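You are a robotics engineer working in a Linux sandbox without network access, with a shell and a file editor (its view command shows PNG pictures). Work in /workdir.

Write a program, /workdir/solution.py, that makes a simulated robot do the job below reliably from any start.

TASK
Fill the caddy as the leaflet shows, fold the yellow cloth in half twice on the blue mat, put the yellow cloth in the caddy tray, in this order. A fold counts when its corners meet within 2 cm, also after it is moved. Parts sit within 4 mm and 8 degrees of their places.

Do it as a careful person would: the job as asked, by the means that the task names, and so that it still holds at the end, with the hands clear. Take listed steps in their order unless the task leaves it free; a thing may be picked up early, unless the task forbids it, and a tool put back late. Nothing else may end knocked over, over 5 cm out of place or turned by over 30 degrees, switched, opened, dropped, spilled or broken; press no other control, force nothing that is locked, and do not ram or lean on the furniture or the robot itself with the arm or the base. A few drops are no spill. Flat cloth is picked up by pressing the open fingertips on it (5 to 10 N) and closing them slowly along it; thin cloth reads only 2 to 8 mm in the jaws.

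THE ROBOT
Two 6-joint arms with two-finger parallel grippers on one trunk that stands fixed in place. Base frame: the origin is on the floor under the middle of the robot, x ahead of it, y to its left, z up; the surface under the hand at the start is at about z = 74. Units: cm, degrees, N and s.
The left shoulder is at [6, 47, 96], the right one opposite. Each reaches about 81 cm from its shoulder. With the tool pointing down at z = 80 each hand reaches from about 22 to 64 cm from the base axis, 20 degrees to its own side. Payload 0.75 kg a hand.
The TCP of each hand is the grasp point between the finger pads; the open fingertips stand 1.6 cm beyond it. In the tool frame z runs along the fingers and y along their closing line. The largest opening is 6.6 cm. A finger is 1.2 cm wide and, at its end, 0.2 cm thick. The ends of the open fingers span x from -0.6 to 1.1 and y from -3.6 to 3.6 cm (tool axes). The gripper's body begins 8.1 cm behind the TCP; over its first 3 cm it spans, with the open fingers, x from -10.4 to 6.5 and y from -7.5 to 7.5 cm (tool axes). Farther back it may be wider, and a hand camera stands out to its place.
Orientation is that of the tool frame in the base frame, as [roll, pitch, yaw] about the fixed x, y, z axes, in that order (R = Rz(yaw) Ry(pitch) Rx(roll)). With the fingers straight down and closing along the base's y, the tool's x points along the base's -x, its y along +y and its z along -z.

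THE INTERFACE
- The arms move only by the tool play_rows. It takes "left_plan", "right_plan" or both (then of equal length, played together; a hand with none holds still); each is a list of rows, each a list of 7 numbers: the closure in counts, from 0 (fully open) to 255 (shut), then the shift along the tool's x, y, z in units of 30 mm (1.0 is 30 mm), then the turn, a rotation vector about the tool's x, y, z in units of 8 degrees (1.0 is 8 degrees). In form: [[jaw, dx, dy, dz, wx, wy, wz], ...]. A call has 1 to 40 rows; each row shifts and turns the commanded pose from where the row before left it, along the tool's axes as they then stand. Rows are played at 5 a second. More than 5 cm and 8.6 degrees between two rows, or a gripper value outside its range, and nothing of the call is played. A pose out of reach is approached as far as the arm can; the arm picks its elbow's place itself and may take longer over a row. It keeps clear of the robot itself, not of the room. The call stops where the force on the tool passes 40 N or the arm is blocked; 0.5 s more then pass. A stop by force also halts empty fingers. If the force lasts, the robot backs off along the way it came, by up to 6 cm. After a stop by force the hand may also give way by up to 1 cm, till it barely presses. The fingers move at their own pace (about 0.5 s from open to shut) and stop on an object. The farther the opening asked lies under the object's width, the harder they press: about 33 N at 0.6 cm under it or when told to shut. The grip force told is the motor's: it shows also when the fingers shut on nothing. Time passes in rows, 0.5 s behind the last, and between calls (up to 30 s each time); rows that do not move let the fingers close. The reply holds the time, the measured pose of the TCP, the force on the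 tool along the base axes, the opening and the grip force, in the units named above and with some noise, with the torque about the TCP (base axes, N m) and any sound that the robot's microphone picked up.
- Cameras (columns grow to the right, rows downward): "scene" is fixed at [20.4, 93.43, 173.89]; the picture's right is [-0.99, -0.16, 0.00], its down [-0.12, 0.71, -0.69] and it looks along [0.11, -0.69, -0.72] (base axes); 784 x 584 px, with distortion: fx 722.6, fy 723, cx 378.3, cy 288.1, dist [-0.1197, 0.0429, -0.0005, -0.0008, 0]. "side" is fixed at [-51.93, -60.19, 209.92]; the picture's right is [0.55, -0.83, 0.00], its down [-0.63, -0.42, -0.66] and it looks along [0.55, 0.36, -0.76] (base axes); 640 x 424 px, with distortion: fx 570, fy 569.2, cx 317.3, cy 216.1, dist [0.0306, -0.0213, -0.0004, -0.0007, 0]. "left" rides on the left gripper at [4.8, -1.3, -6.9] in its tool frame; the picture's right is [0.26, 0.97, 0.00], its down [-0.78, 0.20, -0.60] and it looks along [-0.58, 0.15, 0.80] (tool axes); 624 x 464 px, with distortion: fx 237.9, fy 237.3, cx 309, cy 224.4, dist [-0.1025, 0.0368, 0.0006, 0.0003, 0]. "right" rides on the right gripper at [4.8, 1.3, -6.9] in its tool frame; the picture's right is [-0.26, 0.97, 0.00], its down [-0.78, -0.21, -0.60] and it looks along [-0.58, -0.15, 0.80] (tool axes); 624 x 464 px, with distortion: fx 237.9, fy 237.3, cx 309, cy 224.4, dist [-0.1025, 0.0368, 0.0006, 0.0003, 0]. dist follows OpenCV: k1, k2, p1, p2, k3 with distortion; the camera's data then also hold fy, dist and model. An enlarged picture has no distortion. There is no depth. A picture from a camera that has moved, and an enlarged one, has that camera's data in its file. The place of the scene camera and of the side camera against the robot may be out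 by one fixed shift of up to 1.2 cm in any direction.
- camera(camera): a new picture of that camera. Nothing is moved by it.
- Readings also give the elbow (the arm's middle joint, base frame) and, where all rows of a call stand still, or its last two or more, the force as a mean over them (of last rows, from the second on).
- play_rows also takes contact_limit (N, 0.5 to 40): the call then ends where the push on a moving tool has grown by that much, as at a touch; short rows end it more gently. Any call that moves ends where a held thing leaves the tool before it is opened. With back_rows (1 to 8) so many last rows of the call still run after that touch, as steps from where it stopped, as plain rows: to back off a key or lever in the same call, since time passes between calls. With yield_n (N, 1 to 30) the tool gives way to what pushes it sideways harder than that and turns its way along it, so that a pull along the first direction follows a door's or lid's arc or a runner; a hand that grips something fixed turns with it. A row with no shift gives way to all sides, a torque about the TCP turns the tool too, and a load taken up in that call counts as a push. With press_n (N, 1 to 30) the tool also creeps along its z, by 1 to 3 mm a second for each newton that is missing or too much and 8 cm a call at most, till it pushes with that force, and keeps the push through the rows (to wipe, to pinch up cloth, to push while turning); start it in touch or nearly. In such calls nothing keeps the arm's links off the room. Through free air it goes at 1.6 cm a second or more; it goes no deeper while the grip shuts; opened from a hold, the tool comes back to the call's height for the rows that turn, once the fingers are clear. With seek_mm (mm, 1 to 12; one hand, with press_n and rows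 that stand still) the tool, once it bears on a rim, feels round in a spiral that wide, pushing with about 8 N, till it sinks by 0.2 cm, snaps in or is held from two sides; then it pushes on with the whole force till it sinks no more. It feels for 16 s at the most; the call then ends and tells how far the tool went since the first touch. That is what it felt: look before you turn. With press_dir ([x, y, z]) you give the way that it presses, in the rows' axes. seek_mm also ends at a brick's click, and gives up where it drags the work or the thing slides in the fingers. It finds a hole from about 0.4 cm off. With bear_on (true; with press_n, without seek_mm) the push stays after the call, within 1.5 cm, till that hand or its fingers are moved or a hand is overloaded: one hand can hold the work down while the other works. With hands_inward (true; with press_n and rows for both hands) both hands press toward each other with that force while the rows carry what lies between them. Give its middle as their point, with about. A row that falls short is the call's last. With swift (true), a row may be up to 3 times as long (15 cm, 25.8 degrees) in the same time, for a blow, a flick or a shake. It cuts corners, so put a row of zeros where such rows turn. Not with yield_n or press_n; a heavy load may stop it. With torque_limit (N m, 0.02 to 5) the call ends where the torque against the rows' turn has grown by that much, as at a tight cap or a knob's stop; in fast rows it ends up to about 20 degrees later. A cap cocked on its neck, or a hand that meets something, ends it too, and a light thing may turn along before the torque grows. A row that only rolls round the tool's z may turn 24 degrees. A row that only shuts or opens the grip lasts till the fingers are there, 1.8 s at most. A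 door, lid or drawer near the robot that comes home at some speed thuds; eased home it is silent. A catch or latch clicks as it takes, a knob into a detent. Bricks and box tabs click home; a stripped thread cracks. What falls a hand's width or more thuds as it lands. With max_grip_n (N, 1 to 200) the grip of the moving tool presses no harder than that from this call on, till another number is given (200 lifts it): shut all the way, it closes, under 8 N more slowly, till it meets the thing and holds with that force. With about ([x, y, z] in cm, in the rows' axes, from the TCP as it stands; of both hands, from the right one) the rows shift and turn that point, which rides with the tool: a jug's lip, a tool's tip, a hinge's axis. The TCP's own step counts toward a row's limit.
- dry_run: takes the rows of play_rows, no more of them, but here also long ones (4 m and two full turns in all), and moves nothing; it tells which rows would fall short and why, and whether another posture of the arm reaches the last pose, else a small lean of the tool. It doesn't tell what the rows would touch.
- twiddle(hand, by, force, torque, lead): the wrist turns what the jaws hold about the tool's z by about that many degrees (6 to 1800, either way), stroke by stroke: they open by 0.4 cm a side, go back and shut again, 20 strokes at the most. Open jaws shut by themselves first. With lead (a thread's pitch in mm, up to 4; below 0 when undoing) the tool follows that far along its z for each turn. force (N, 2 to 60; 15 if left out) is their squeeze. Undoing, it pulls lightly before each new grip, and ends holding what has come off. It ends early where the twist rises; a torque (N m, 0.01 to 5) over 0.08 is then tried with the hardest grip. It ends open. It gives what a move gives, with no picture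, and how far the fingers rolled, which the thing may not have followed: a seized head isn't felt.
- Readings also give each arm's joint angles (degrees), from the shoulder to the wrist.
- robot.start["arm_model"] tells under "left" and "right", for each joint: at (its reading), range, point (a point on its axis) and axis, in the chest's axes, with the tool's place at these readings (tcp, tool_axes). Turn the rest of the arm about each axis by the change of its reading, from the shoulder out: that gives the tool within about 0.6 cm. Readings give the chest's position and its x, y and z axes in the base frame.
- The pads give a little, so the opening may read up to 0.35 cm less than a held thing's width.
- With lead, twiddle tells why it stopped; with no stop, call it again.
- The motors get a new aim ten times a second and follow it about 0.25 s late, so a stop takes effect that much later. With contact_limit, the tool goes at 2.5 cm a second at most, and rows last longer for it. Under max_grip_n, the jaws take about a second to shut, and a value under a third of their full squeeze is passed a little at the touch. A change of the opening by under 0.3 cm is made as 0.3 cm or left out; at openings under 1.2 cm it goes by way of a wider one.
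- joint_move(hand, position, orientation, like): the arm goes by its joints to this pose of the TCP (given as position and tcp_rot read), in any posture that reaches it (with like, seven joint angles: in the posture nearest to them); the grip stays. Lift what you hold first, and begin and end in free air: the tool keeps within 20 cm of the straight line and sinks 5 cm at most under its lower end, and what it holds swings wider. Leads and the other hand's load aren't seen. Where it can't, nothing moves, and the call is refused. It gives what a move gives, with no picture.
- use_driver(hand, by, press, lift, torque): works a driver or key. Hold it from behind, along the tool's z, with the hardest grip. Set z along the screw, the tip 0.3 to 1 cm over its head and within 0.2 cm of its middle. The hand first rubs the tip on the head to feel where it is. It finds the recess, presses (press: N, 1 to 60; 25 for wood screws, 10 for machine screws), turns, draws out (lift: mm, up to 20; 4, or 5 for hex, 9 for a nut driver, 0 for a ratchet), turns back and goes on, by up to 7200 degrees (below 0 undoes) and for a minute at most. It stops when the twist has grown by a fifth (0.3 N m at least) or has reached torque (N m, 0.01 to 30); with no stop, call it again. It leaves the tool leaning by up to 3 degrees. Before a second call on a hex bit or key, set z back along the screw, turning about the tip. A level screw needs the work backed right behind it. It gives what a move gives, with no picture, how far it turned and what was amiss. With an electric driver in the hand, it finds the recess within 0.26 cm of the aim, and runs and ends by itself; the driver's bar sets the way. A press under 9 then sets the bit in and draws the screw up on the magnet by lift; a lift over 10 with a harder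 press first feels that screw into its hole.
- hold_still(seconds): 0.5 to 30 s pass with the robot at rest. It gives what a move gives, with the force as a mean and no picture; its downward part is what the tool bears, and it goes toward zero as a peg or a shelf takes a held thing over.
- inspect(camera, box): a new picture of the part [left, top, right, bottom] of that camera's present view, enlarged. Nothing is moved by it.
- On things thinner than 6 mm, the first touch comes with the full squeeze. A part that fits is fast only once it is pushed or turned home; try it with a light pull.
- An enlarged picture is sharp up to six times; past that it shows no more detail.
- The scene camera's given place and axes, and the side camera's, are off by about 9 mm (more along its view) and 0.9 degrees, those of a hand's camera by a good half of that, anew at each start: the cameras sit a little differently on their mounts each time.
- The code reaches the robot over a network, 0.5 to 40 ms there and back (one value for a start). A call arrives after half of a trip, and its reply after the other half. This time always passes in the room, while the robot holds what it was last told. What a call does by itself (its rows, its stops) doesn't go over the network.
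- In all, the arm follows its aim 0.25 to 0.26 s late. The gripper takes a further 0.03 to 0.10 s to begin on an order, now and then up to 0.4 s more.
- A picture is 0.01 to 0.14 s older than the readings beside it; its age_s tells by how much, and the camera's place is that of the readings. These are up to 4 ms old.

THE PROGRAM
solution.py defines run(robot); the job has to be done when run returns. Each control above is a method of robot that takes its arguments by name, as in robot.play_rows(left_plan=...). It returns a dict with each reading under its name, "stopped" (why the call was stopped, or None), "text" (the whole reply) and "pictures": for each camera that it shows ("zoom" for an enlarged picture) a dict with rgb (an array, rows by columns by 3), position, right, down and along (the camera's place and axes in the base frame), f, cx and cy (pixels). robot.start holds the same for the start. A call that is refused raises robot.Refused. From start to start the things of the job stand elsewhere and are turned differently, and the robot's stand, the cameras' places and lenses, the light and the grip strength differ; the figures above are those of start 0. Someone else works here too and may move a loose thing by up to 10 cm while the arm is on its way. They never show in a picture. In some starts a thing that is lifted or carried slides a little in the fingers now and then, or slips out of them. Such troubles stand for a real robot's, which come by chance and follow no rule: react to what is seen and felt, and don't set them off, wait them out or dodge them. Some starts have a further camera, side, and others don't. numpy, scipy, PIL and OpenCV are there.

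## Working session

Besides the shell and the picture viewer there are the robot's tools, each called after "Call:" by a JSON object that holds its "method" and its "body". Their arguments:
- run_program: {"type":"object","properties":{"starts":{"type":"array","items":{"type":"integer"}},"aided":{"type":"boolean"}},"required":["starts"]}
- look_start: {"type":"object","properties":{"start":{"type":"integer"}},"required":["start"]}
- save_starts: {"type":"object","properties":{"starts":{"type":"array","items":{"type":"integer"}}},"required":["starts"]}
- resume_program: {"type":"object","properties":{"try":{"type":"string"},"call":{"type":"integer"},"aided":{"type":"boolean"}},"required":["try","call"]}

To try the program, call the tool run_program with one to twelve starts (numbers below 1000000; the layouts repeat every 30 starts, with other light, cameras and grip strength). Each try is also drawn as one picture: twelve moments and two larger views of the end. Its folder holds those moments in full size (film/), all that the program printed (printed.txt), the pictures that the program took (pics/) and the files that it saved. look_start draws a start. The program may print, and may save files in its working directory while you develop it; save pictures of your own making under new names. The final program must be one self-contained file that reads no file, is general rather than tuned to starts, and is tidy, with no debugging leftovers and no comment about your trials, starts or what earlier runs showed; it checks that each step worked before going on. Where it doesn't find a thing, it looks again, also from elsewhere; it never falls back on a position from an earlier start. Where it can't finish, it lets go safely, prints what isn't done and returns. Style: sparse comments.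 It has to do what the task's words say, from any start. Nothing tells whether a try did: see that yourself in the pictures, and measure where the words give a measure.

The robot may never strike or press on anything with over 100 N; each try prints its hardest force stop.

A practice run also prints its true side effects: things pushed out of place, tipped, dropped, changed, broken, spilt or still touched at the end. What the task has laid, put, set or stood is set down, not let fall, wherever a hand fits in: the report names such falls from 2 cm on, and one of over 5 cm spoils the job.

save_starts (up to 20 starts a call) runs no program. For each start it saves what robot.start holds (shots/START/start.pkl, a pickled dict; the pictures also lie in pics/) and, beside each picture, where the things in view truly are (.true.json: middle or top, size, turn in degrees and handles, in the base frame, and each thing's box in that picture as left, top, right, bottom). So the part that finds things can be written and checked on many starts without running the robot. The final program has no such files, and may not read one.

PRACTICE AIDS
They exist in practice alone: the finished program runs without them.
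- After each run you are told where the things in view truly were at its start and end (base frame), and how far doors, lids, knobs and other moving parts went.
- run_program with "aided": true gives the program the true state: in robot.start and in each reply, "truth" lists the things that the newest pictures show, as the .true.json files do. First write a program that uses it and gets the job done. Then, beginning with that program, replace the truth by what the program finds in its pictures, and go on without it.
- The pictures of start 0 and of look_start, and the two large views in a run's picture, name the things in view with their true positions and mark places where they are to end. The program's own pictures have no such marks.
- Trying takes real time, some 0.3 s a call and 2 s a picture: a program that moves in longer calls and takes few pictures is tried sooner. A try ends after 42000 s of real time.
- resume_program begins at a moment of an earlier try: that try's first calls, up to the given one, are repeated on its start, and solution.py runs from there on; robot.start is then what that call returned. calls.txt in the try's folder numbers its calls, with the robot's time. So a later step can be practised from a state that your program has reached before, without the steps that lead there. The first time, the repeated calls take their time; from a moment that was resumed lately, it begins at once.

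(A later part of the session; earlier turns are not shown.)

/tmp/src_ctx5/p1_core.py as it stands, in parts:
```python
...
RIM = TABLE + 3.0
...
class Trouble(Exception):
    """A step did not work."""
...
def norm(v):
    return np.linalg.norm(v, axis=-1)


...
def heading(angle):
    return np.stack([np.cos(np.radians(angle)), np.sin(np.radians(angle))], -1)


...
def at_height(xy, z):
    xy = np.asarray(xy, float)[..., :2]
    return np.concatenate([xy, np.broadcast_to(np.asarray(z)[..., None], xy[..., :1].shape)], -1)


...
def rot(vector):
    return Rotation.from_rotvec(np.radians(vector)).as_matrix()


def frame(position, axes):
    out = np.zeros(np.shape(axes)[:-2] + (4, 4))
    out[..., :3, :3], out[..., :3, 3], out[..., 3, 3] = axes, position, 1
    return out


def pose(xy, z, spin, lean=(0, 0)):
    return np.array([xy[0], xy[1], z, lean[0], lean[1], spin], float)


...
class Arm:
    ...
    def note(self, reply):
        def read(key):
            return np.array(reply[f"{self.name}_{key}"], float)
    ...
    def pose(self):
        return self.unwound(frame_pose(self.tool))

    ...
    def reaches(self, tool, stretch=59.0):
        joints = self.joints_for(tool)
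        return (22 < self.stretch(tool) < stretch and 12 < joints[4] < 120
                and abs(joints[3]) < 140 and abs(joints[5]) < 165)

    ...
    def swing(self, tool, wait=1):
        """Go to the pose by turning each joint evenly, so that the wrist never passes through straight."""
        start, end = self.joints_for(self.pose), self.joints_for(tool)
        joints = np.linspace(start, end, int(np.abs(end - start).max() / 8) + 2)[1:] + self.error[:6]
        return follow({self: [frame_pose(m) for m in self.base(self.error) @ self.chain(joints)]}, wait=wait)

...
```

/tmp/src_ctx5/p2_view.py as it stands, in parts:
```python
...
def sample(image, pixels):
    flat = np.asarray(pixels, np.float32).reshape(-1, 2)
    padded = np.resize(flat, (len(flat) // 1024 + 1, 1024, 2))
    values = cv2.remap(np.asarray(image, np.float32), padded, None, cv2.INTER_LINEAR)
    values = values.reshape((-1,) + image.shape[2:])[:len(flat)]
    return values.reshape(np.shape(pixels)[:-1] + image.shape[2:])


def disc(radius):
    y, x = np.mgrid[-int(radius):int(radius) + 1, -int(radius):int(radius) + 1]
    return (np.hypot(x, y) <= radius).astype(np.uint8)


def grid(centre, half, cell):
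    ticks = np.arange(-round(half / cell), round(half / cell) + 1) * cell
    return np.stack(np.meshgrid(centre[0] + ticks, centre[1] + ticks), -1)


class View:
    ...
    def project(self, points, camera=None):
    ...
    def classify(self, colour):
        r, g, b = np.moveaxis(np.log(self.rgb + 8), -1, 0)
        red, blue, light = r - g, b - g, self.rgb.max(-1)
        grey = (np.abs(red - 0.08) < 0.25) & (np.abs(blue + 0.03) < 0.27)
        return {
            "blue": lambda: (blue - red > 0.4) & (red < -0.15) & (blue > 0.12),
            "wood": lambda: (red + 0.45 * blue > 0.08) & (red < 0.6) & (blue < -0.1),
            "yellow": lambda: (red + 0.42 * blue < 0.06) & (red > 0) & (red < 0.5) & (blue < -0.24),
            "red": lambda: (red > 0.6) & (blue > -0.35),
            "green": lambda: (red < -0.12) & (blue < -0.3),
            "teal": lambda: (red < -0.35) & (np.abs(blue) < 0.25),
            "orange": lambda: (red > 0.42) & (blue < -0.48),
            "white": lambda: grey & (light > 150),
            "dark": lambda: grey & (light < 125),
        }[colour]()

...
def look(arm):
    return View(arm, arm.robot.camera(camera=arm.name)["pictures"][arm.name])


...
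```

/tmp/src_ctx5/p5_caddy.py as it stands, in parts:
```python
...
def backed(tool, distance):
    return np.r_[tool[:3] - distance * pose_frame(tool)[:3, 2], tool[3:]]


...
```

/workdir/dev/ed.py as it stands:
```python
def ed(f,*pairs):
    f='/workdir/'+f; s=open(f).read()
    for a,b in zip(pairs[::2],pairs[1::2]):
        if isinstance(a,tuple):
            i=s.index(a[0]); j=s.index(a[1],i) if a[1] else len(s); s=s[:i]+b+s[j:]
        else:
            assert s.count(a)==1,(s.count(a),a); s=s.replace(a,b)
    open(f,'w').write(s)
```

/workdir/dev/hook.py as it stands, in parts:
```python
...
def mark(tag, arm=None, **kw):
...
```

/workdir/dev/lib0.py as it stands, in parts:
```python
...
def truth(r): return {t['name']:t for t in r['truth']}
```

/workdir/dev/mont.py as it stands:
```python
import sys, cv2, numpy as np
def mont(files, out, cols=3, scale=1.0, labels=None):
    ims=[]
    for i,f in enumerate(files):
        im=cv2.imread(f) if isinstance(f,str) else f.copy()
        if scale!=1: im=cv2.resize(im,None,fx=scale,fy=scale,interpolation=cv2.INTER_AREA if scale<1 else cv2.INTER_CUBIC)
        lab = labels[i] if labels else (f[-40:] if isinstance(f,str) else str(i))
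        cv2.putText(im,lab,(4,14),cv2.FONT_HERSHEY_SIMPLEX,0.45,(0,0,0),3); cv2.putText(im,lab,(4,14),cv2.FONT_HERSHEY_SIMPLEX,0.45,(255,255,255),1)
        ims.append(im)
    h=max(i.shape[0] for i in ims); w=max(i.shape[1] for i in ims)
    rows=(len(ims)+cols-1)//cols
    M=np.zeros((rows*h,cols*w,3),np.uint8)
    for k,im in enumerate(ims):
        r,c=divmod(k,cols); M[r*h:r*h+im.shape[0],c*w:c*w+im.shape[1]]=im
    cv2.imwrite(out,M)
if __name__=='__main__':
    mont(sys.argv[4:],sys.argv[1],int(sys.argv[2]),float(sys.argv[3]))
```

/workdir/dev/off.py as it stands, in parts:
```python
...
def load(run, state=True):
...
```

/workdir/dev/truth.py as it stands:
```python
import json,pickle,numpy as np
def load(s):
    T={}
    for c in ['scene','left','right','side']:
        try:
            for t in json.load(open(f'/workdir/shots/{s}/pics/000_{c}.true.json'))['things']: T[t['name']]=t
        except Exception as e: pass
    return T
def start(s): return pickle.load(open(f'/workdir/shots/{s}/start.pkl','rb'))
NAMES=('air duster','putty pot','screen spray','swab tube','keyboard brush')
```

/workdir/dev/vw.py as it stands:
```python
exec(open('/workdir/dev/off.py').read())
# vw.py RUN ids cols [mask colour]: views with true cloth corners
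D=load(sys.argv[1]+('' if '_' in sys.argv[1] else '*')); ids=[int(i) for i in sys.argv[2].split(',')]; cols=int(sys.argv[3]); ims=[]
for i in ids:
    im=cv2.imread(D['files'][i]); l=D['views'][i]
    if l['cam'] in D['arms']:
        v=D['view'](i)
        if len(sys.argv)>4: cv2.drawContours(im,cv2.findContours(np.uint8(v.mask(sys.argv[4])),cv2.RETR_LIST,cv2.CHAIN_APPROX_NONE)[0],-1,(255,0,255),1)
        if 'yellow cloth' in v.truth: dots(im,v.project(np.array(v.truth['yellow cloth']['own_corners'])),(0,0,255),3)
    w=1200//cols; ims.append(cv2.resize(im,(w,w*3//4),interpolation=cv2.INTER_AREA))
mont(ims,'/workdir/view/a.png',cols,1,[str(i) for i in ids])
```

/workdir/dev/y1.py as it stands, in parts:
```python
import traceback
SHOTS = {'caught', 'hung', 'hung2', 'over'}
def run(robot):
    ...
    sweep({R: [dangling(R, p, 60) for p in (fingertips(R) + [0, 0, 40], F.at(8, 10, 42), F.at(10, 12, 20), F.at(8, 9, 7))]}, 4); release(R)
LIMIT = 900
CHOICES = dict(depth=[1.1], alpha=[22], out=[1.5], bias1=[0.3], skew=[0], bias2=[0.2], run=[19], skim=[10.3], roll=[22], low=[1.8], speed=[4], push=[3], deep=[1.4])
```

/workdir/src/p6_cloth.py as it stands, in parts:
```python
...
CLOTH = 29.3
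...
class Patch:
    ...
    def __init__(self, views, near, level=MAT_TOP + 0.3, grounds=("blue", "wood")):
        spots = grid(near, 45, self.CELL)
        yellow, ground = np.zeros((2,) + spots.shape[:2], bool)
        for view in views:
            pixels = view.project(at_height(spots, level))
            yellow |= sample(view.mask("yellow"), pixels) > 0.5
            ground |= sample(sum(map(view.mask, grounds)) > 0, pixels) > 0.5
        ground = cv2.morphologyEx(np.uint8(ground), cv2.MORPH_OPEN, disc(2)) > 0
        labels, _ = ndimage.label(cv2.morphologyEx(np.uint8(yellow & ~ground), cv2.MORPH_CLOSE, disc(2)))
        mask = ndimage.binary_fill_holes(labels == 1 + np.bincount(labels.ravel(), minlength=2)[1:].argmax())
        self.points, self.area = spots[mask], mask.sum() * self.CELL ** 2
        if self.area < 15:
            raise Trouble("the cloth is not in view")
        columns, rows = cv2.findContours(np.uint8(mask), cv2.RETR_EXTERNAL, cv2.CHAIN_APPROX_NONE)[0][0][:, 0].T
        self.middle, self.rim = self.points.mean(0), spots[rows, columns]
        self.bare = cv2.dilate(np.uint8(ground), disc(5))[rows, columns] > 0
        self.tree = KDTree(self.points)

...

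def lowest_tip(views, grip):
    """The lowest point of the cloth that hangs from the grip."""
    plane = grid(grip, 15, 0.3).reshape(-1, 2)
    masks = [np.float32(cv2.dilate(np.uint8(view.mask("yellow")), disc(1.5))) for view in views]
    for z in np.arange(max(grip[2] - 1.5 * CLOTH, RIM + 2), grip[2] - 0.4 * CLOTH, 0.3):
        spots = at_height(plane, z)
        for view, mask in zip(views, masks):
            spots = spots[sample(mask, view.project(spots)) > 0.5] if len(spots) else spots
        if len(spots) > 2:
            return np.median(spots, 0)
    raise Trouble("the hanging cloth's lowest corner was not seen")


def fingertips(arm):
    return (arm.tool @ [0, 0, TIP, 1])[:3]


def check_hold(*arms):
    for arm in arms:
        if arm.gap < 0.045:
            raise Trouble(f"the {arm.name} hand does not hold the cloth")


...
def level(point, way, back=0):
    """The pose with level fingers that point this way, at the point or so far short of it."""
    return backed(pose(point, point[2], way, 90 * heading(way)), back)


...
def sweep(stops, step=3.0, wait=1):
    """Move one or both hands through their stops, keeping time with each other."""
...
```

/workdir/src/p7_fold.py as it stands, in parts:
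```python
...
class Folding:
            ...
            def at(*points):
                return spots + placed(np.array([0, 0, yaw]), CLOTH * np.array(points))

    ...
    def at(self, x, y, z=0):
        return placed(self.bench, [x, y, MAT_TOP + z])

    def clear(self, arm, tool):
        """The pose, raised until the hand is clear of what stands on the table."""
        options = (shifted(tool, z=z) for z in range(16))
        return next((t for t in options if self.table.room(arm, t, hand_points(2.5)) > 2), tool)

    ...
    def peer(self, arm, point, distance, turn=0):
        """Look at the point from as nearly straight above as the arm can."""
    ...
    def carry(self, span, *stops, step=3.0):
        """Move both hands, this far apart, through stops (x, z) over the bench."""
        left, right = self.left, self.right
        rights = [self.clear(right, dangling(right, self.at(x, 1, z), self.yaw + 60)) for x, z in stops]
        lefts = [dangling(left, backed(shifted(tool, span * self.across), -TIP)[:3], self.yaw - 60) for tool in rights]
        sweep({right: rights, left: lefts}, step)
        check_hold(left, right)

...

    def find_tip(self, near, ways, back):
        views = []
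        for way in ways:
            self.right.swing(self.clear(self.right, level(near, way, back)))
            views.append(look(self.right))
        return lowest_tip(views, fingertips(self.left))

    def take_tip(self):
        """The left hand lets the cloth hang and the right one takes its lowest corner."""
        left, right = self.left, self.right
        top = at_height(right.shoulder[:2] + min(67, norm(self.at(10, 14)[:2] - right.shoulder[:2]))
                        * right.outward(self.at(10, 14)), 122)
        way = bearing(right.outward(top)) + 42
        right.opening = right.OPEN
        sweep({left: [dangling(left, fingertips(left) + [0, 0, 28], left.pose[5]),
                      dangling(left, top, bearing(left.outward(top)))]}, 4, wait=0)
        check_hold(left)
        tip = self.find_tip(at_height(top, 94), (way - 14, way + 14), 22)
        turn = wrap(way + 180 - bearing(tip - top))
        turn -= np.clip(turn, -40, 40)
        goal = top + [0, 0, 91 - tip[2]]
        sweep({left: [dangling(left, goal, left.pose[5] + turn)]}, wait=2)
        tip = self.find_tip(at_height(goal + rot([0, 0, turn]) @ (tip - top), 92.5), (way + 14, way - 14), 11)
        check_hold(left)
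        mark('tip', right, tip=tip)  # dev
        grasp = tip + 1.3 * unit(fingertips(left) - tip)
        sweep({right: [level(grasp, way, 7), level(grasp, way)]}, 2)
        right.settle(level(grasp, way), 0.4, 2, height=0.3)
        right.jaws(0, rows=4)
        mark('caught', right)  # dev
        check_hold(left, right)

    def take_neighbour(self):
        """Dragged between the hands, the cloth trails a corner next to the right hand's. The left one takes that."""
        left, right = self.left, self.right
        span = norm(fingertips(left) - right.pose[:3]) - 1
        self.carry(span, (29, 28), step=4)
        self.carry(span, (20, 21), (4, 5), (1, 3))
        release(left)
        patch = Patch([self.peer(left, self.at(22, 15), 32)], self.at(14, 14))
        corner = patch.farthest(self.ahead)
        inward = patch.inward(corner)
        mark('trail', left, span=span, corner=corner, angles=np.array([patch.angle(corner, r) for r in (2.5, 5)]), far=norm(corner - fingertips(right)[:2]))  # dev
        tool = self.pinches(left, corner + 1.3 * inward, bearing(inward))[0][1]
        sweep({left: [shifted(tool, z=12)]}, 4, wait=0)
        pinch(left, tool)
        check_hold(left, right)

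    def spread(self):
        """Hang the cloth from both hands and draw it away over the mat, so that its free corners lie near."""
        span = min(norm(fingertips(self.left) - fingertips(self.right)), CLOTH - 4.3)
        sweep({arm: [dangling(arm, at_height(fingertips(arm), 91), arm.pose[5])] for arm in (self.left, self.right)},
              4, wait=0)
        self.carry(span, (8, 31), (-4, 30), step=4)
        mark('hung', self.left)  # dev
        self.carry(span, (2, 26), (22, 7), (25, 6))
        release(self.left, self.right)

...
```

```bash
cd /workdir && python3 - <<'E'
exec(open('/workdir/dev/ed.py').read())
ed('src/p2_view.py','''(red > 0) & (red < 0.5) & (blue < -0.24),''','''(np.abs(red - 0.25) < 0.25)
            & (blue < np.where(light > 150, -0.24, -0.6)),''')
ed('src/p6_cloth.py',('def lowest_tip','def fingertips'),'''def largest(mask):
    labels, _ = ndimage.label(mask)
    return labels == 1 + np.bincount(labels.ravel(), minlength=2)[1:].argmax()


def lowest_corner(views, grip):
    """A point a little above the lowest one of the cloth that hangs from the grip."""
    plane = grid(grip, 14, 0.3).reshape(-1, 2)
    masks = [largest(cv2.dilate(np.uint8(view.mask("yellow")), disc(2))) for view in views]
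    layers = []
    for z in np.arange(max(grip[2] - 1.45 * CLOTH, RIM + 2), grip[2] - 0.35 * CLOTH, 0.3):
        spots = at_height(plane, z)
        for view, mask in zip(views, masks):
            spots = spots[sample(mask, view.project(spots)) > 0.5] if len(spots) else spots
        spots = spots[norm(spots - layers[0]) < 2.8] if layers else spots
        if len(spots):
            layers.append(np.median(spots, 0))
        if len(layers) == 6:
            break
    if not layers:
        raise Trouble("the hanging cloth's lowest corner was not seen")
    return layers[-1]


''',
('        labels, _ = ndimage.label(cv2.morph','        self.points, self.area'),'''        mask = ndimage.binary_fill_holes(largest(cv2.morphologyEx(np.uint8(yellow & ~ground), cv2.MORPH_CLOSE, disc(2))))
''')
ed('src/p7_fold.py',('    def find_tip(','    def take_tip('),'''    def find_tip(self, near, way, back, stances):
        views = []
        for aside, z in stances:
            tool = backed(pose(near[:2] + aside * heading(way + 90), z, way, 80 * heading(way)), back)
            self.right.swing(self.clear(self.right, tool))
            views.append(look(self.right))
        return lowest_corner(views, fingertips(self.left))

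''',
'self.find_tip(at_height(top, 94), (way - 14, way + 14), 22)','self.find_tip(top, way, 21, ((8, 96), (-8, 92)))',
'91 - tip[2]','92 - tip[2]',
('        tip = self.find_tip(at_height(goal','        sweep({right: [level(grasp, way, 7)'),'''        grasp = self.find_tip(goal + rot([0, 0, turn]) @ (tip - top), way, 13, ((-7, 93), (8, 93), (0, 96)))
        check_hold(left)
        mark('tip', None, tip=grasp)  # dev
        if grasp[2] < 88 or not right.reaches(level(grasp, way), 60):
            raise Trouble("the hanging corner is out of reach")
''',
'corner + 1.3 * inward','corner + 1.8 * inward',
'self.peer(left, self.at(22, 15), 32)','self.peer(left, self.at(19, 18), 34)',
'''(8, 31), (-4, 30), step=4)''','''(8, 31), (-8, 30), (-8, 29), step=4)''',
'''self.carry(span, (2, 26), (22, 7), (25, 6))''','''self.carry(span, (-2, 21), (8, 14), (20, 7), (26, 4.5), step=4.5)''')
ed('dev/y1.py','LIMIT = 900','LIMIT = 1500','depth=[1.1]','depth=[1.3]',"SHOTS = {'caught', 'hung', 'hung2', 'over'}","SHOTS = {'hung', 'hung2', 'over'}")
E
dev/mk.sh dev/y1.py
```

```text
(no output)
```

Call:
{"method": "run_program", "body": {"starts": [3,2,16,21], "aided": true}}

```text
start 3: the program ran to its end; ended at 81 s after 48 calls; force stops 0; side effects: none; picture: runs/032_start3/film.png
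truly, at the start (base frame, cm): air duster middle [35.4, -9.6, 79.9], turned -48.0 degrees; putty pot middle [40.9, -32.1, 76.8], turned 31.0 degrees; screen spray middle [34.1, -31.0, 79.3], turned 139.0 degrees; swab tube middle [34.9, -16.8, 78.0], turned 86.0 degrees; keyboard brush middle [39.1, -23.8, 77.8], turned 15.0 degrees; yellow cloth middle [51.5, 12.3, 76.4], its own corners [[41.8, 14.9, 74.8], [46.1, 10.9, 74.3], [57.7, 3.2, 74.4], [49.9, 22.2, 74.3]], 22% lying open; blue mat top [48.1, 19.7, 74.2], turned -87.0 degrees; caddy tray top [52.1, -15.1, 74.4], turned -87.0 degrees; caddy middle [55.1, -14.9, 75.5], turned -87.0 degrees
truly, at the end (base frame, cm): air duster middle [35.4, -9.6, 79.9], turned -48.0 degrees; putty pot middle [40.9, -32.1, 76.8], turned 31.0 degrees; screen spray middle [34.1, -31.0, 79.3], turned 139.0 degrees; swab tube middle [34.9, -16.8, 78.0], turned 86.0 degrees; keyboard brush middle [39.1, -23.8, 77.8], turned 15.0 degrees; yellow cloth middle [51.5, 12.3, 76.4], its own corners [[41.8, 14.9, 74.8], [46.1, 10.9, 74.3], [57.7, 3.2, 74.4], [49.9, 22.2, 74.3]], 22% lying open; blue mat top [48.1, 19.7, 74.2], turned -87.0 degrees; caddy tray top [52.1, -15.1, 74.4], turned -87.0 degrees; fan carton middle [40.6, 52.8, 75.2], turned -80.0 degrees; caddy middle [55.1, -14.9, 75.5], turned -87.0 degrees; white spares box right side middle [45.2, 61.8, 74.1], turned to 0.0 degrees (shut 90.0, open 0.0); paste carton middle [52.5, 54.0, 75.1], turned -3.0 degrees; white spares box right back ear middle [54.7, 62.4, 74.1], turned to 0.0 degrees (shut 90.0, open 0.0); white spares box middle [44.4, 74.1, 74.1], turned -87.0 degrees
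truly, parts that move: white spares box right side turns from 90 (shut) to 0 (open) degrees: 0 at the start, 0 to 0 on the way, 0 at the end; white spares box right back ear turns from 90 (shut) to 0 (open) degrees: 0 at the start, 0 to 0 on the way, 0 at the end; white spares box right lid wing turns from 90 (shut) to 0 (open) degrees: 0 at the start, 0 to 0 on the way, 0 at the end; white spares box back wall turns from 90 (shut) to 0 (open) degrees: -0 at the start, -0 to -0 on the way, -0 at the end; white spares box right front ear turns from 90 (shut) to 0 (open) degrees: -0 at the start, -0 to -0 on the way, -0 at the end; white spares box inner wall turns from 90 (shut) to 0 (open) degrees: 0 at the start, 0 to 0 on the way, 0 at the end; white spares box wall top turns from 90 (shut) to 0 (open) degrees: -0 at the start, -0 to -0 on the way, -0 at the end; white spares box front wall turns from 90 (shut) to 0 (open) degrees: -0 at the start, -0 to -0 on the way, -0 at the end
Traceback (most recent call last):
  File "solution.py", line 1501, in run
    try: Filling(table).fill()
         ~~~~~~~~~~~~~~~~~~~^^
  File "solution.py", line 902, in fill
    seen = find_item(views, other, self.spots[other], 12)
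                                   ~~~~~~~~~~^^^^^^^
KeyError: Item(name='screen spray', colour='teal', label='teal', width=3.2, shoulder=7.8, cap='white', cap_width=1.7, height=10.6, well=1.6)

t 80.8 87

start 2: the program ran to its end; ended at 848 s after 503 calls; force stops 1, the hardest at 40 N; side effects: none; picture: runs/032_start2/film.png
truly, at the start (base frame, cm): air duster middle [24.9, -6.6, 79.9], turned -151.0 degrees; putty pot middle [33.7, -29.9, 76.8], turned 14.0 degrees; screen spray middle [24.2, -28.8, 79.3], turned -54.0 degrees; swab tube middle [25.6, -13.4, 78.0], turned -177.0 degrees; keyboard brush middle [22.2, -20.0, 77.8], turned 65.0 degrees; yellow cloth middle [39.4, 22.4, 76.4], its own corners [[30.4, 20.7, 75.2], [36.0, 21.0, 74.3], [47.5, 15.2, 74.3], [33.4, 29.0, 74.3]], 21% lying open; blue mat top [41.6, 21.3, 74.2], turned -94.0 degrees; caddy tray top [40.9, -13.8, 74.4], turned -94.0 degrees; caddy middle [43.9, -14.0, 75.5], turned -94.0 degrees
truly, at the end (base frame, cm): air duster middle [54.9, -7.5, 80.3], turned 160.0 degrees; putty pot middle [29.2, -28.5, 75.9], turned 42.0 degrees; screen spray middle [53.4, -17.6, 79.7], turned -26.0 degrees; swab tube middle [52.7, -21.9, 78.4], turned -158.0 degrees; keyboard brush middle [52.2, -25.7, 78.2], turned -32.0 degrees; yellow cloth middle [45.2, 20.6, 74.9], its own corners [[54.4, 5.3, 74.3], [59.2, 30.5, 74.5], [32.6, 28.3, 74.3], [34.6, 9.5, 74.3]], 66% lying open; blue mat top [41.6, 21.3, 74.2], turned -94.0 degrees; caddy tray top [40.3, -14.1, 74.4], turned -98.0 degrees; caddy middle [43.2, -14.5, 75.5], turned -98.0 degrees
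truly, parts that move: white spares box right side turns from 90 (shut) to 0 (open) degrees: 0 at the start, 0 to 0 on the way, 0 at the end; white spares box right front ear turns from 90 (shut) to 0 (open) degrees: -0 at the start, -0 to -0 on the way, -0 at the end; white spares box right lid wing turns from 90 (shut) to 0 (open) degrees: 0 at the start, 0 to 0 on the way, 0 at the end; white spares box right back ear turns from 90 (shut) to 0 (open) degrees: 0 at the start, 0 to 0 on the way, 0 at the end; white spares box inner wall turns from 90 (shut) to 0 (open) degrees: 0 at the start, 0 to 0 on the way, 0 at the end; white spares box wall top turns from 90 (shut) to 0 (open) degrees: -0 at the start, -0 to -0 on the way, -0 at the end; white spares box front wall turns from 90 (shut) to 0 (open) degrees: -0 at the start, -0 to -0 on the way, -0 at the end
corners lower tip tip tip tip caught caught corners t 848.1 1520

start 16: the program ran to its end; ended at 877 s after 552 calls; force stops 0; side effects: none; picture: runs/032_start16/film.png
truly, at the start (base frame, cm): air duster middle [34.7, -5.8, 79.9], turned -115.0 degrees; putty pot middle [30.1, -14.2, 76.8], turned -37.0 degrees; screen spray middle [31.3, -31.3, 79.3], turned 94.0 degrees; swab tube middle [27.0, -2.7, 78.0], turned -136.0 degrees; keyboard brush middle [29.8, -24.7, 77.8], turned 47.0 degrees; yellow cloth middle [53.8, 13.6, 76.4], its own corners [[44.4, 10.9, 75.3], [49.2, 10.5, 74.3], [61.7, 7.8, 74.5], [48.8, 23.4, 77.7]], 25% lying open; blue mat top [51.0, 18.7, 74.2], turned -97.0 degrees; caddy tray top [48.6, -16.3, 74.4], turned -97.0 degrees; caddy middle [51.6, -16.7, 75.5], turned -97.0 degrees
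truly, at the end (base frame, cm): air duster middle [63.1, -9.8, 80.3], turned -138.0 degrees; putty pot middle [62.3, -15.2, 77.2], turned -42.0 degrees; screen spray middle [61.7, -20.0, 79.7], turned 97.0 degrees; swab tube middle [61.0, -24.3, 78.4], turned -133.0 degrees; keyboard brush middle [60.4, -28.1, 78.2], turned 80.0 degrees; yellow cloth middle [45.6, 23.2, 75.9], its own corners [[41.1, 27.4, 75.0], [39.3, 28.1, 75.8], [48.9, 37.2, 74.3], [49.2, 21.3, 74.4]], 24% lying open; blue mat top [51.0, 18.7, 74.2], turned -97.0 degrees; caddy tray top [48.5, -16.5, 74.4], turned -98.0 degrees; caddy middle [51.5, -16.9, 75.5], turned -98.0 degrees; fan carton middle [49.8, 52.6, 75.2], turned -90.0 degrees; leaflet middle [83.2, 2.6, 87.3], turned -104.0 degrees; paste carton middle [61.7, 51.6, 75.1], turned -13.0 degrees
truly, parts that move: white spares box right front ear turns from 90 (shut) to 0 (open) degrees: -0 at the start, -0 to -0 on the way, -0 at the end; white spares box right side turns from 90 (shut) to 0 (open) degrees: 0 at the start, 0 to 0 on the way, 0 at the end; white spares box right back ear turns from 90 (shut) to 0 (open) degrees: 0 at the start, 0 to 0 on the way, 0 at the end; white spares box right lid wing turns from 90 (shut) to 0 (open) degrees: 0 at the start, 0 to 0 on the way, 0 at the end; white spares box inner wall turns from 90 (shut) to 0 (open) degrees: 0 at the start, 0 to 0 on the way, 0 at the end; white spares box wall top turns from 90 (shut) to 0 (open) degrees: -0 at the start, -0 to -0 on the way, -0 at the end; white spares box front wall turns from 90 (shut) to 0 (open) degrees: -0 at the start, -0 to -0 on the way, -0 at the end
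tip tip corners corners pinched corners corners square t 877.5 1647

start 21: the program ran to its end; ended at 869 s after 585 calls; force stops 0; side effects: none; picture: runs/032_start21/film.png
truly, at the start (base frame, cm): air duster middle [29.9, -1.8, 79.9], turned 139.0 degrees; putty pot middle [30.7, -13.2, 76.8], turned -93.0 degrees; screen spray middle [38.4, -19.9, 79.3], turned -66.0 degrees; swab tube middle [30.4, -19.0, 78.0], turned 112.0 degrees; keyboard brush middle [26.1, -8.2, 77.8], turned 67.0 degrees; yellow cloth middle [39.9, 32.0, 76.0], its own corners [[29.0, 28.3, 74.8], [35.2, 28.1, 74.3], [47.2, 24.7, 74.3], [39.9, 38.9, 77.2]], 29% lying open; blue mat top [42.4, 31.0, 74.2], turned -87.0 degrees; caddy tray top [46.4, -3.8, 74.4], turned -87.0 degrees; caddy middle [49.4, -3.7, 75.5], turned -87.0 degrees
truly, at the end (base frame, cm): air duster middle [58.4, 4.9, 80.3], turned 165.0 degrees; putty pot middle [58.6, -0.3, 77.2], turned -17.0 degrees; screen spray middle [58.8, -5.1, 79.7], turned -91.0 degrees; swab tube middle [59.1, -9.4, 78.4], turned 146.0 degrees; keyboard brush middle [59.4, -13.3, 78.2], turned 24.0 degrees; yellow cloth middle [36.9, 17.0, 75.9], its own corners [[31.6, 28.8, 74.3], [41.3, 12.7, 74.3], [30.5, 12.7, 74.3], [38.3, 15.8, 74.6]], 26% lying open; blue mat top [42.4, 31.0, 74.2], turned -87.0 degrees; caddy tray top [45.4, -4.4, 74.4], turned -87.0 degrees
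truly, parts that move: white spares box right front ear turns from 90 (shut) to 0 (open) degrees: -0 at the start, -0 to -0 on the way, -0 at the end; white spares box right side turns from 90 (shut) to 0 (open) degrees: 0 at the start, 0 to 0 on the way, 0 at the end; white spares box right lid wing turns from 90 (shut) to 0 (open) degrees: 0 at the start, 0 to 0 on the way, 0 at the end; white spares box right back ear turns from 90 (shut) to 0 (open) degrees: 0 at the start, 0 to 0 on the way, 0 at the end; white spares box inner wall turns from 90 (shut) to 0 (open) degrees: 0 at the start, 0 to 0 on the way, 0 at the end; white spares box wall top turns from 90 (shut) to 0 (open) degrees: -0 at the start, -0 to -0 on the way, -0 at the end; white spares box front wall turns from 90 (shut) to 0 (open) degrees: -0 at the start, -0 to -0 on the way, -0 at the end
pinched corners pinched tip pinched pinched pinched pinched pinched pinched pinched pinched pinched pinched pinched t 869.1 1506
```

```bash
cd /workdir; grep -H "fail\|STOP\|PUTD" runs/032*/log.txt | cut -c14-170;  python3 dev/tg.py 032 'corners|strip|square|stored' 8
```

```text
t16/log.txt:[202 312 357] MARK fail 0.19 6.56 {'why': 'the hanging corner is out of reach'}
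t16/log.txt:[231 361 487] MARK fail 0.42 6.56 {'why': 'the hanging corner is out of reach'}
t16/log.txt:[297 474 781] MARK fail 6.60 2.47 {'why': 'the right hand does not reach the cloth'}
t16/log.txt:[354 574 994] MARK fail 6.56 2.48 {'why': 'the cloth does not lie open'}
t16/log.txt:[370 597 1020] MARK fail 0.00 2.48 {'why': 'the left hand does not hold the cloth'}
t16/log.txt:[425 686 1263] MARK fail 6.54 2.53 {'why': 'the cloth does not lie open'}
t16/log.txt:[467 761 1451] STOP play_rows stopped in row 1 (left hand): the held thing left the tool; the commanded pose is now the measured one
t16/log.txt:[481 782 1494] MARK fail 6.53 2.48 {'why': 'the cloth does not lie open'}
t16/log.txt:[552 878 1647] MARK fail 6.58 2.48 {'why': 'the second fold is not even'}
t2/log.txt:[79 131 135] STOP play_rows stopped in row 7 (right hand): the held thing left the tool; the commanded pose is now the measured one
t2/log.txt:[91 152 151] STOP play_rows stopped in row 3 (right hand): the force on the tool passed its limit at 40 N (the readings are from after the stop); 
t2/log.txt:[228 376 507] MARK fail 6.59 2.46 {'why': 'the cloth does not lie open'}
t2/log.txt:[253 407 551] STOP play_rows stopped in row 4 (left hand): the held thing left the tool; the commanded pose is now the measured one
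t2/log.txt:[262 419 586] MARK fail 0.19 0.18 {'why': 'the lower half of the cloth does not lie flat'}
t2/log.txt:[289 463 701] MARK fail 0.22 6.59 {'why': 'the hanging corner is out of reach'}
t2/log.txt:[320 520 810] MARK fail 0.21 6.59 {'why': 'the hanging corner is out of reach'}
t2/log.txt:[347 570 916] MARK fail 0.19 6.59 {'why': 'the hanging corner is out of reach'}
t2/log.txt:[377 618 1002] MARK fail 0.27 6.59 {'why': 'the hanging corner is out of reach'}
t2/log.txt:[408 675 1141] STOP play_rows stopped in row 16 (left hand): the held thing left the tool; the commanded pose is now the measured one
t2/log.txt:[408 675 1141] MARK fail 0.00 0.30 {'why': 'a move with the cloth was stopped'}
t2/log.txt:[443 730 1265] MARK fail 0.24 0.00 {'why': 'the right hand does not hold the cloth'}
t2/log.txt:[503 848 1520] MARK fail 6.54 2.50 {'why': 'the cloth does not lie open'}
t21/log.txt:[198 321 343] MARK fail 0.00 6.57 {'why': 'the left hand does not hold the cloth'}
t21/log.txt:[252 406 541] MARK fail 6.55 2.47 {'why': 'the cloth does not lie open'}
t21/log.txt:[272 430 578] MARK fail 0.00 2.47 {'why': 'the left hand does not hold the cloth'}
t21/log.txt:[304 472 682] MARK fail 0.61 6.60 {'why': 'the hanging corner is out of reach'}
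t21/log.txt:[328 508 763] MARK fail 0.13 6.60 {'why': "the hanging cloth's lowest corner was not seen"}
t21/log.txt:[354 545 830] MARK fail 0.82 6.60 {'why': "the hanging cloth's lowest corner was not seen"}
t21/log.txt:[380 579 897] MARK fail 0.40 6.60 {'why': "the hanging cloth's lowest corner was not seen"}
t21/log.txt:[406 614 962] MARK fail 0.25 6.60 {'why': "the hanging cloth's lowest corner was not seen"}
t21/log.txt:[432 649 1026] MARK fail 0.22 6.60 {'why': "the hanging cloth's lowest corner was not seen"}
t21/log.txt:[451 677 1076] STOP play_rows stopped in row 4 (left hand): the held thing left the tool; the commanded pose is now the measured one
t21/log.txt:[459 690 1115] MARK fail 0.29 6.60 {'why': "the hanging cloth's lowest corner was not seen"}
t21/log.txt:[485 726 1189] MARK fail 0.82 6.60 {'why': "the hanging cloth's lowest corner was not seen"}
t21/log.txt:[511 761 1272] MARK fail 0.20 6.60 {'why': "the hanging cloth's lowest corner was not seen"}
t21/log.txt:[535 794 1349] MARK fail 0.18 6.60 {'why': "the hanging cloth's lowest corner was not seen"}
t21/log.txt:[561 828 1416] MARK fail 0.75 6.60 {'why': "the hanging cloth's lowest corner was not seen"}
t21/log.txt:[583 867 1504] STOP play_rows stopped in row 14 (left hand): the held thing left the tool; the commanded pose is now the measured one
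t21/log.txt:[583 867 1504] MARK fail 0.00 6.60 {'why': 'a move with the cloth was stopped'}
41
```

View /workdir/view/a.png

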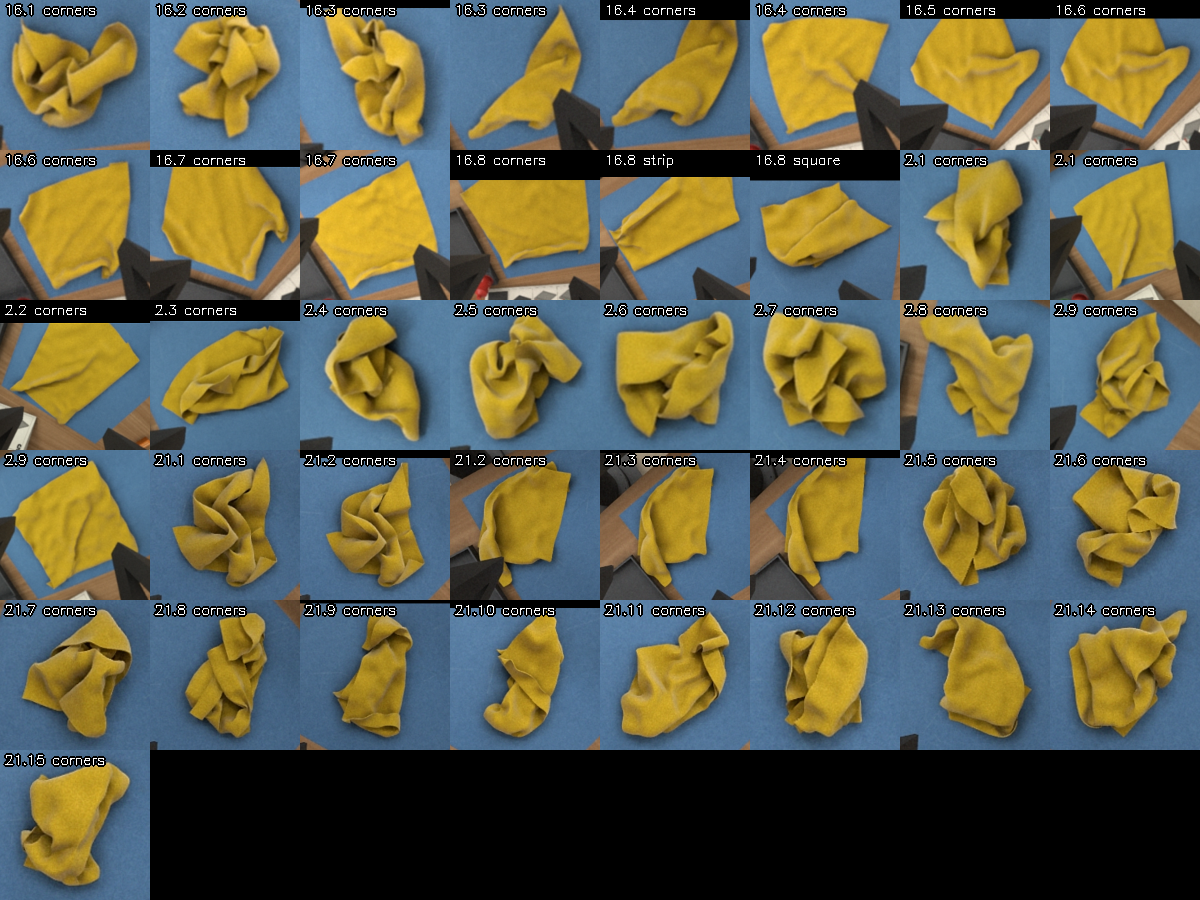

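```bash
cd /workdir && cat > dev/t4.py <<'E'
exec(open('/workdir/dev/off.py').read())
np.set_printoptions(precision=1)
ims=[];tags=[]
for r in sorted(glob.glob('runs/'+sys.argv[1]+'*')):
    D=load(r[5:]); M=D['marks']
    for a,b in zip(M,M[1:]):
        if a['tag']=='pinched' and b['tag'] in('tip','fail') and b['view']-a['view'] in (2,5) and D['views'][b['view']]['cam']=='right':
            out=[]
            for ids in (range(a['view']+1,a['view']+3),range(a['view']+3,b['view']+1)):
                if not len(ids): continue
                vs=[D['view'](i) for i in ids]; L=D['arms']['left']; L.note(vs[0].log['reply'])
                tr=[v.truth['yellow cloth'] for v in vs if 'yellow cloth' in v.truth]
                c=min(tr[0]['own_corners'],key=lambda c:c[2]) if tr else None
                try: t=lowest_corner(vs,fingertips(L))
                except Trouble: t=None
                out+=[t,c,'camz',np.array([v.frame[2,3] for v in vs]).round()]
            print(r[-2:],a['cycle'],a['view']+1,*out)
E
python3 dev/t4.py 032
```

```text
16 1 64 [ 43.8   9.3 100.6] [37.5, 14.2, 93.3] camz [96. 93.] [37.9 20.8 86.5] [39.5, 14.8, 84.8] camz [92. 92. 96.]
16 2 73 [ 43.4   3.3 104. ] [50.1, 8.5, 104.9] camz [97. 93.] [41.4 23.2 89.2] [49.2, 10.3, 91.1] camz [92. 92. 95.]
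16 3 84 [43.8  7.8 95.4] [45.1, 7.4, 93.0] camz [96. 93.] [44.5  7.1 90.1] [45.3, 7.6, 87.9] camz [92. 93. 95.]
16 4 105 [40.7 10.8 92.4] [39.9, 11.0, 89.9] camz [96. 93.] [41.8  8.9 89.3] [41.9, 8.0, 87.8] camz [92. 92. 95.]
16 6 128 [47.8 13.6 96.1] [49.0, 14.0, 94.5] camz [96. 93.] [47.1  9.2 90.7] [49.4, 8.7, 88.9] camz [92. 92. 96.]
16 7 146 [39.8 12.7 98.9] [39.8, 15.6, 98.5] camz [96. 93.] [37.8  6.  94. ] [37.7, 7.0, 93.2] camz [92. 93. 95.]
t2 1 63 [ 37.4  14.  100.6] [36.8, 15.7, 98.7] camz [96. 92.] [40.1 13.5 92.5] [38.9, 12.6, 90.8] camz [92. 92. 95.]
t2 3 93 [ 36.9  10.6 107.7] [34.5, 11.1, 97.3] camz [96. 92.] [25.3 26.  86.2] [33.2, 13.1, 81.4] camz [92. 92. 95.]
t2 4 103 [ 39.    6.9 106. ] [27.4, 12.8, 98.5] camz [96. 92.] [24.9 18.1 86.8] [26.8, 12.7, 84.9] camz [92. 92. 95.]
t2 5 111 [ 35.9  16.1 102.5] [34.7, 11.5, 94.7] camz [96. 92.] [34.7 26.3 85. ] [33.9, 13.7, 84.5] camz [91. 92. 95.]
t2 6 120 [ 37.8  11.7 103.7] [31.0, 17.0, 93.1] camz [96. 92.] [30.6 20.2 86.5] [32.9, 17.8, 82.1] camz [92. 92. 95.]
t2 7 128 [32.3 14.6 93.3] [31.9, 13.3, 91.2] camz [96. 92.] [ 35.3  10.7 101.5] [33.9, 9.2, 90.8] camz [91. 92. 95.]
t2 8 138 [36.3 20.9 88.1] [36.0, 13.4, 86.5] camz [96. 92.] [ 41.6  11.4 104.8] [34.8, 12.8, 90.7] camz [92. 91. 95.]
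t2 9 148 [35.3 20.  92.3] [35.6, 18.9, 89.6] camz [96. 92.] [41.8 13.1 91.4] [40.7, 12.4, 89.9] camz [92. 92. 95.]
21 2 70 [26.7 19.5 91.9] [26.1, 18.7, 90.1] camz [96. 92.] [28.6  6.4 93.5] [27.6, 6.0, 91.4] camz [92. 92. 94.]
21 4 95 [46.4 27.1 99.5] [29.7, 13.4, 90.3] camz [106. 105.] [45.4 26.2 89.2] [33.0, 17.2, 83.0] camz [106. 106. 106.]
21 5 103 None [36.4, 18.8, 91.7] camz [106. 106.]
21 6 109 None [37.0, 10.8, 108.4] camz [106. 106.]
21 7 115 None [27.7, 17.5, 95.0] camz [106. 106.]
21 8 121 None [35.2, 10.2, 93.0] camz [106. 106.]
21 9 127 None [29.0, 15.4, 92.3] camz [106. 106.]
21 10 133 None [31.9, 16.3, 89.1] camz [106. 106.]
21 11 139 None [26.5, 14.0, 92.4] camz [106. 106.]
21 12 145 None [33.0, 19.9, 88.8] camz [106. 107.]
21 13 150 None [37.7, 15.8, 92.5] camz [106. 106.]
21 14 156 None [38.4, 15.6, 94.9] camz [106. 106.]
```

```bash
cd /workdir && python3 dev/vw.py 032_start16 64,65,73,74 4 yellow; cp view/a.png view/b.png; python3 dev/vw.py 032_start2 93,94,103,104,130,131,132,140 4 yellow; python3 -c "
import cv2,numpy as np
cv2.imwrite('view/a.png',np.vstack([cv2.imread('view/b.png'),cv2.imread('view/a.png')]))"; grep -n "" runs/032_start21/calls.txt | sed -n '283,292p' | cut -c1-200; python3 - <<'E'
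exec(open('/workdir/dev/off.py').read())
D=load('032_start21'); R=D['arms']['right']
for i in (70,84,88,94,95,96,97,103,104):
    R.note(D['views'][i]['reply']); print(i,R.pose,R.joints)
E
```

```text
283:283 445.6 s play_rows
284:284 445.7 s camera
285:285 447.6 s play_rows
286:286 449.1 s play_rows
287:287 450.0 s play_rows
288:288 451.6 s play_rows
289:289 451.6 s camera
290:290 458.9 s play_rows
291:291 460.2 s play_rows
292:292 460.3 s camera
70 [ 33.07  -8.57  99.3  -23.11  75.87 106.29] [  32.2   19.1  111.4   87.9   72.  -127.7]
84 [ 29.12 -16.89 100.86  11.26  11.79  51.26] [  54.9   -5.   107.5  174.4  -61.6 -175.4]
88 [ 29.12 -16.9  100.86  11.26  11.79  51.26] [  54.9   -5.   107.5  174.4  -61.6 -175.4]
94 [ 24.53 -26.86 100.33   8.91   6.97  46.59] [  50.6  -21.9  123.9  174.4  -67.3 -175.2]
95 [ 24.55 -26.85 100.21   8.7    6.77  46.69] [  50.6  -21.6  123.9  174.4  -67.2 -175.3]
96 [ 24.49 -26.58 100.08   8.45   6.62  47.1 ] [  51.   -21.1  123.6  174.4  -67.3 -175.3]
97 [ 24.92 -25.41 100.39   8.2    6.63  48.13] [  51.8  -18.8  121.1  174.4  -67.7 -175.5]
103 [ 21.97 -31.65  99.83   3.43   0.35  43.4 ] [  47.6  -26.5  127.6  174.5  -76.5 -175.2]
104 [ 22.04 -30.63  99.88   3.14   0.17  45.  ] [  49.2  -24.6  126.2  174.5  -76.5 -175.2]
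```

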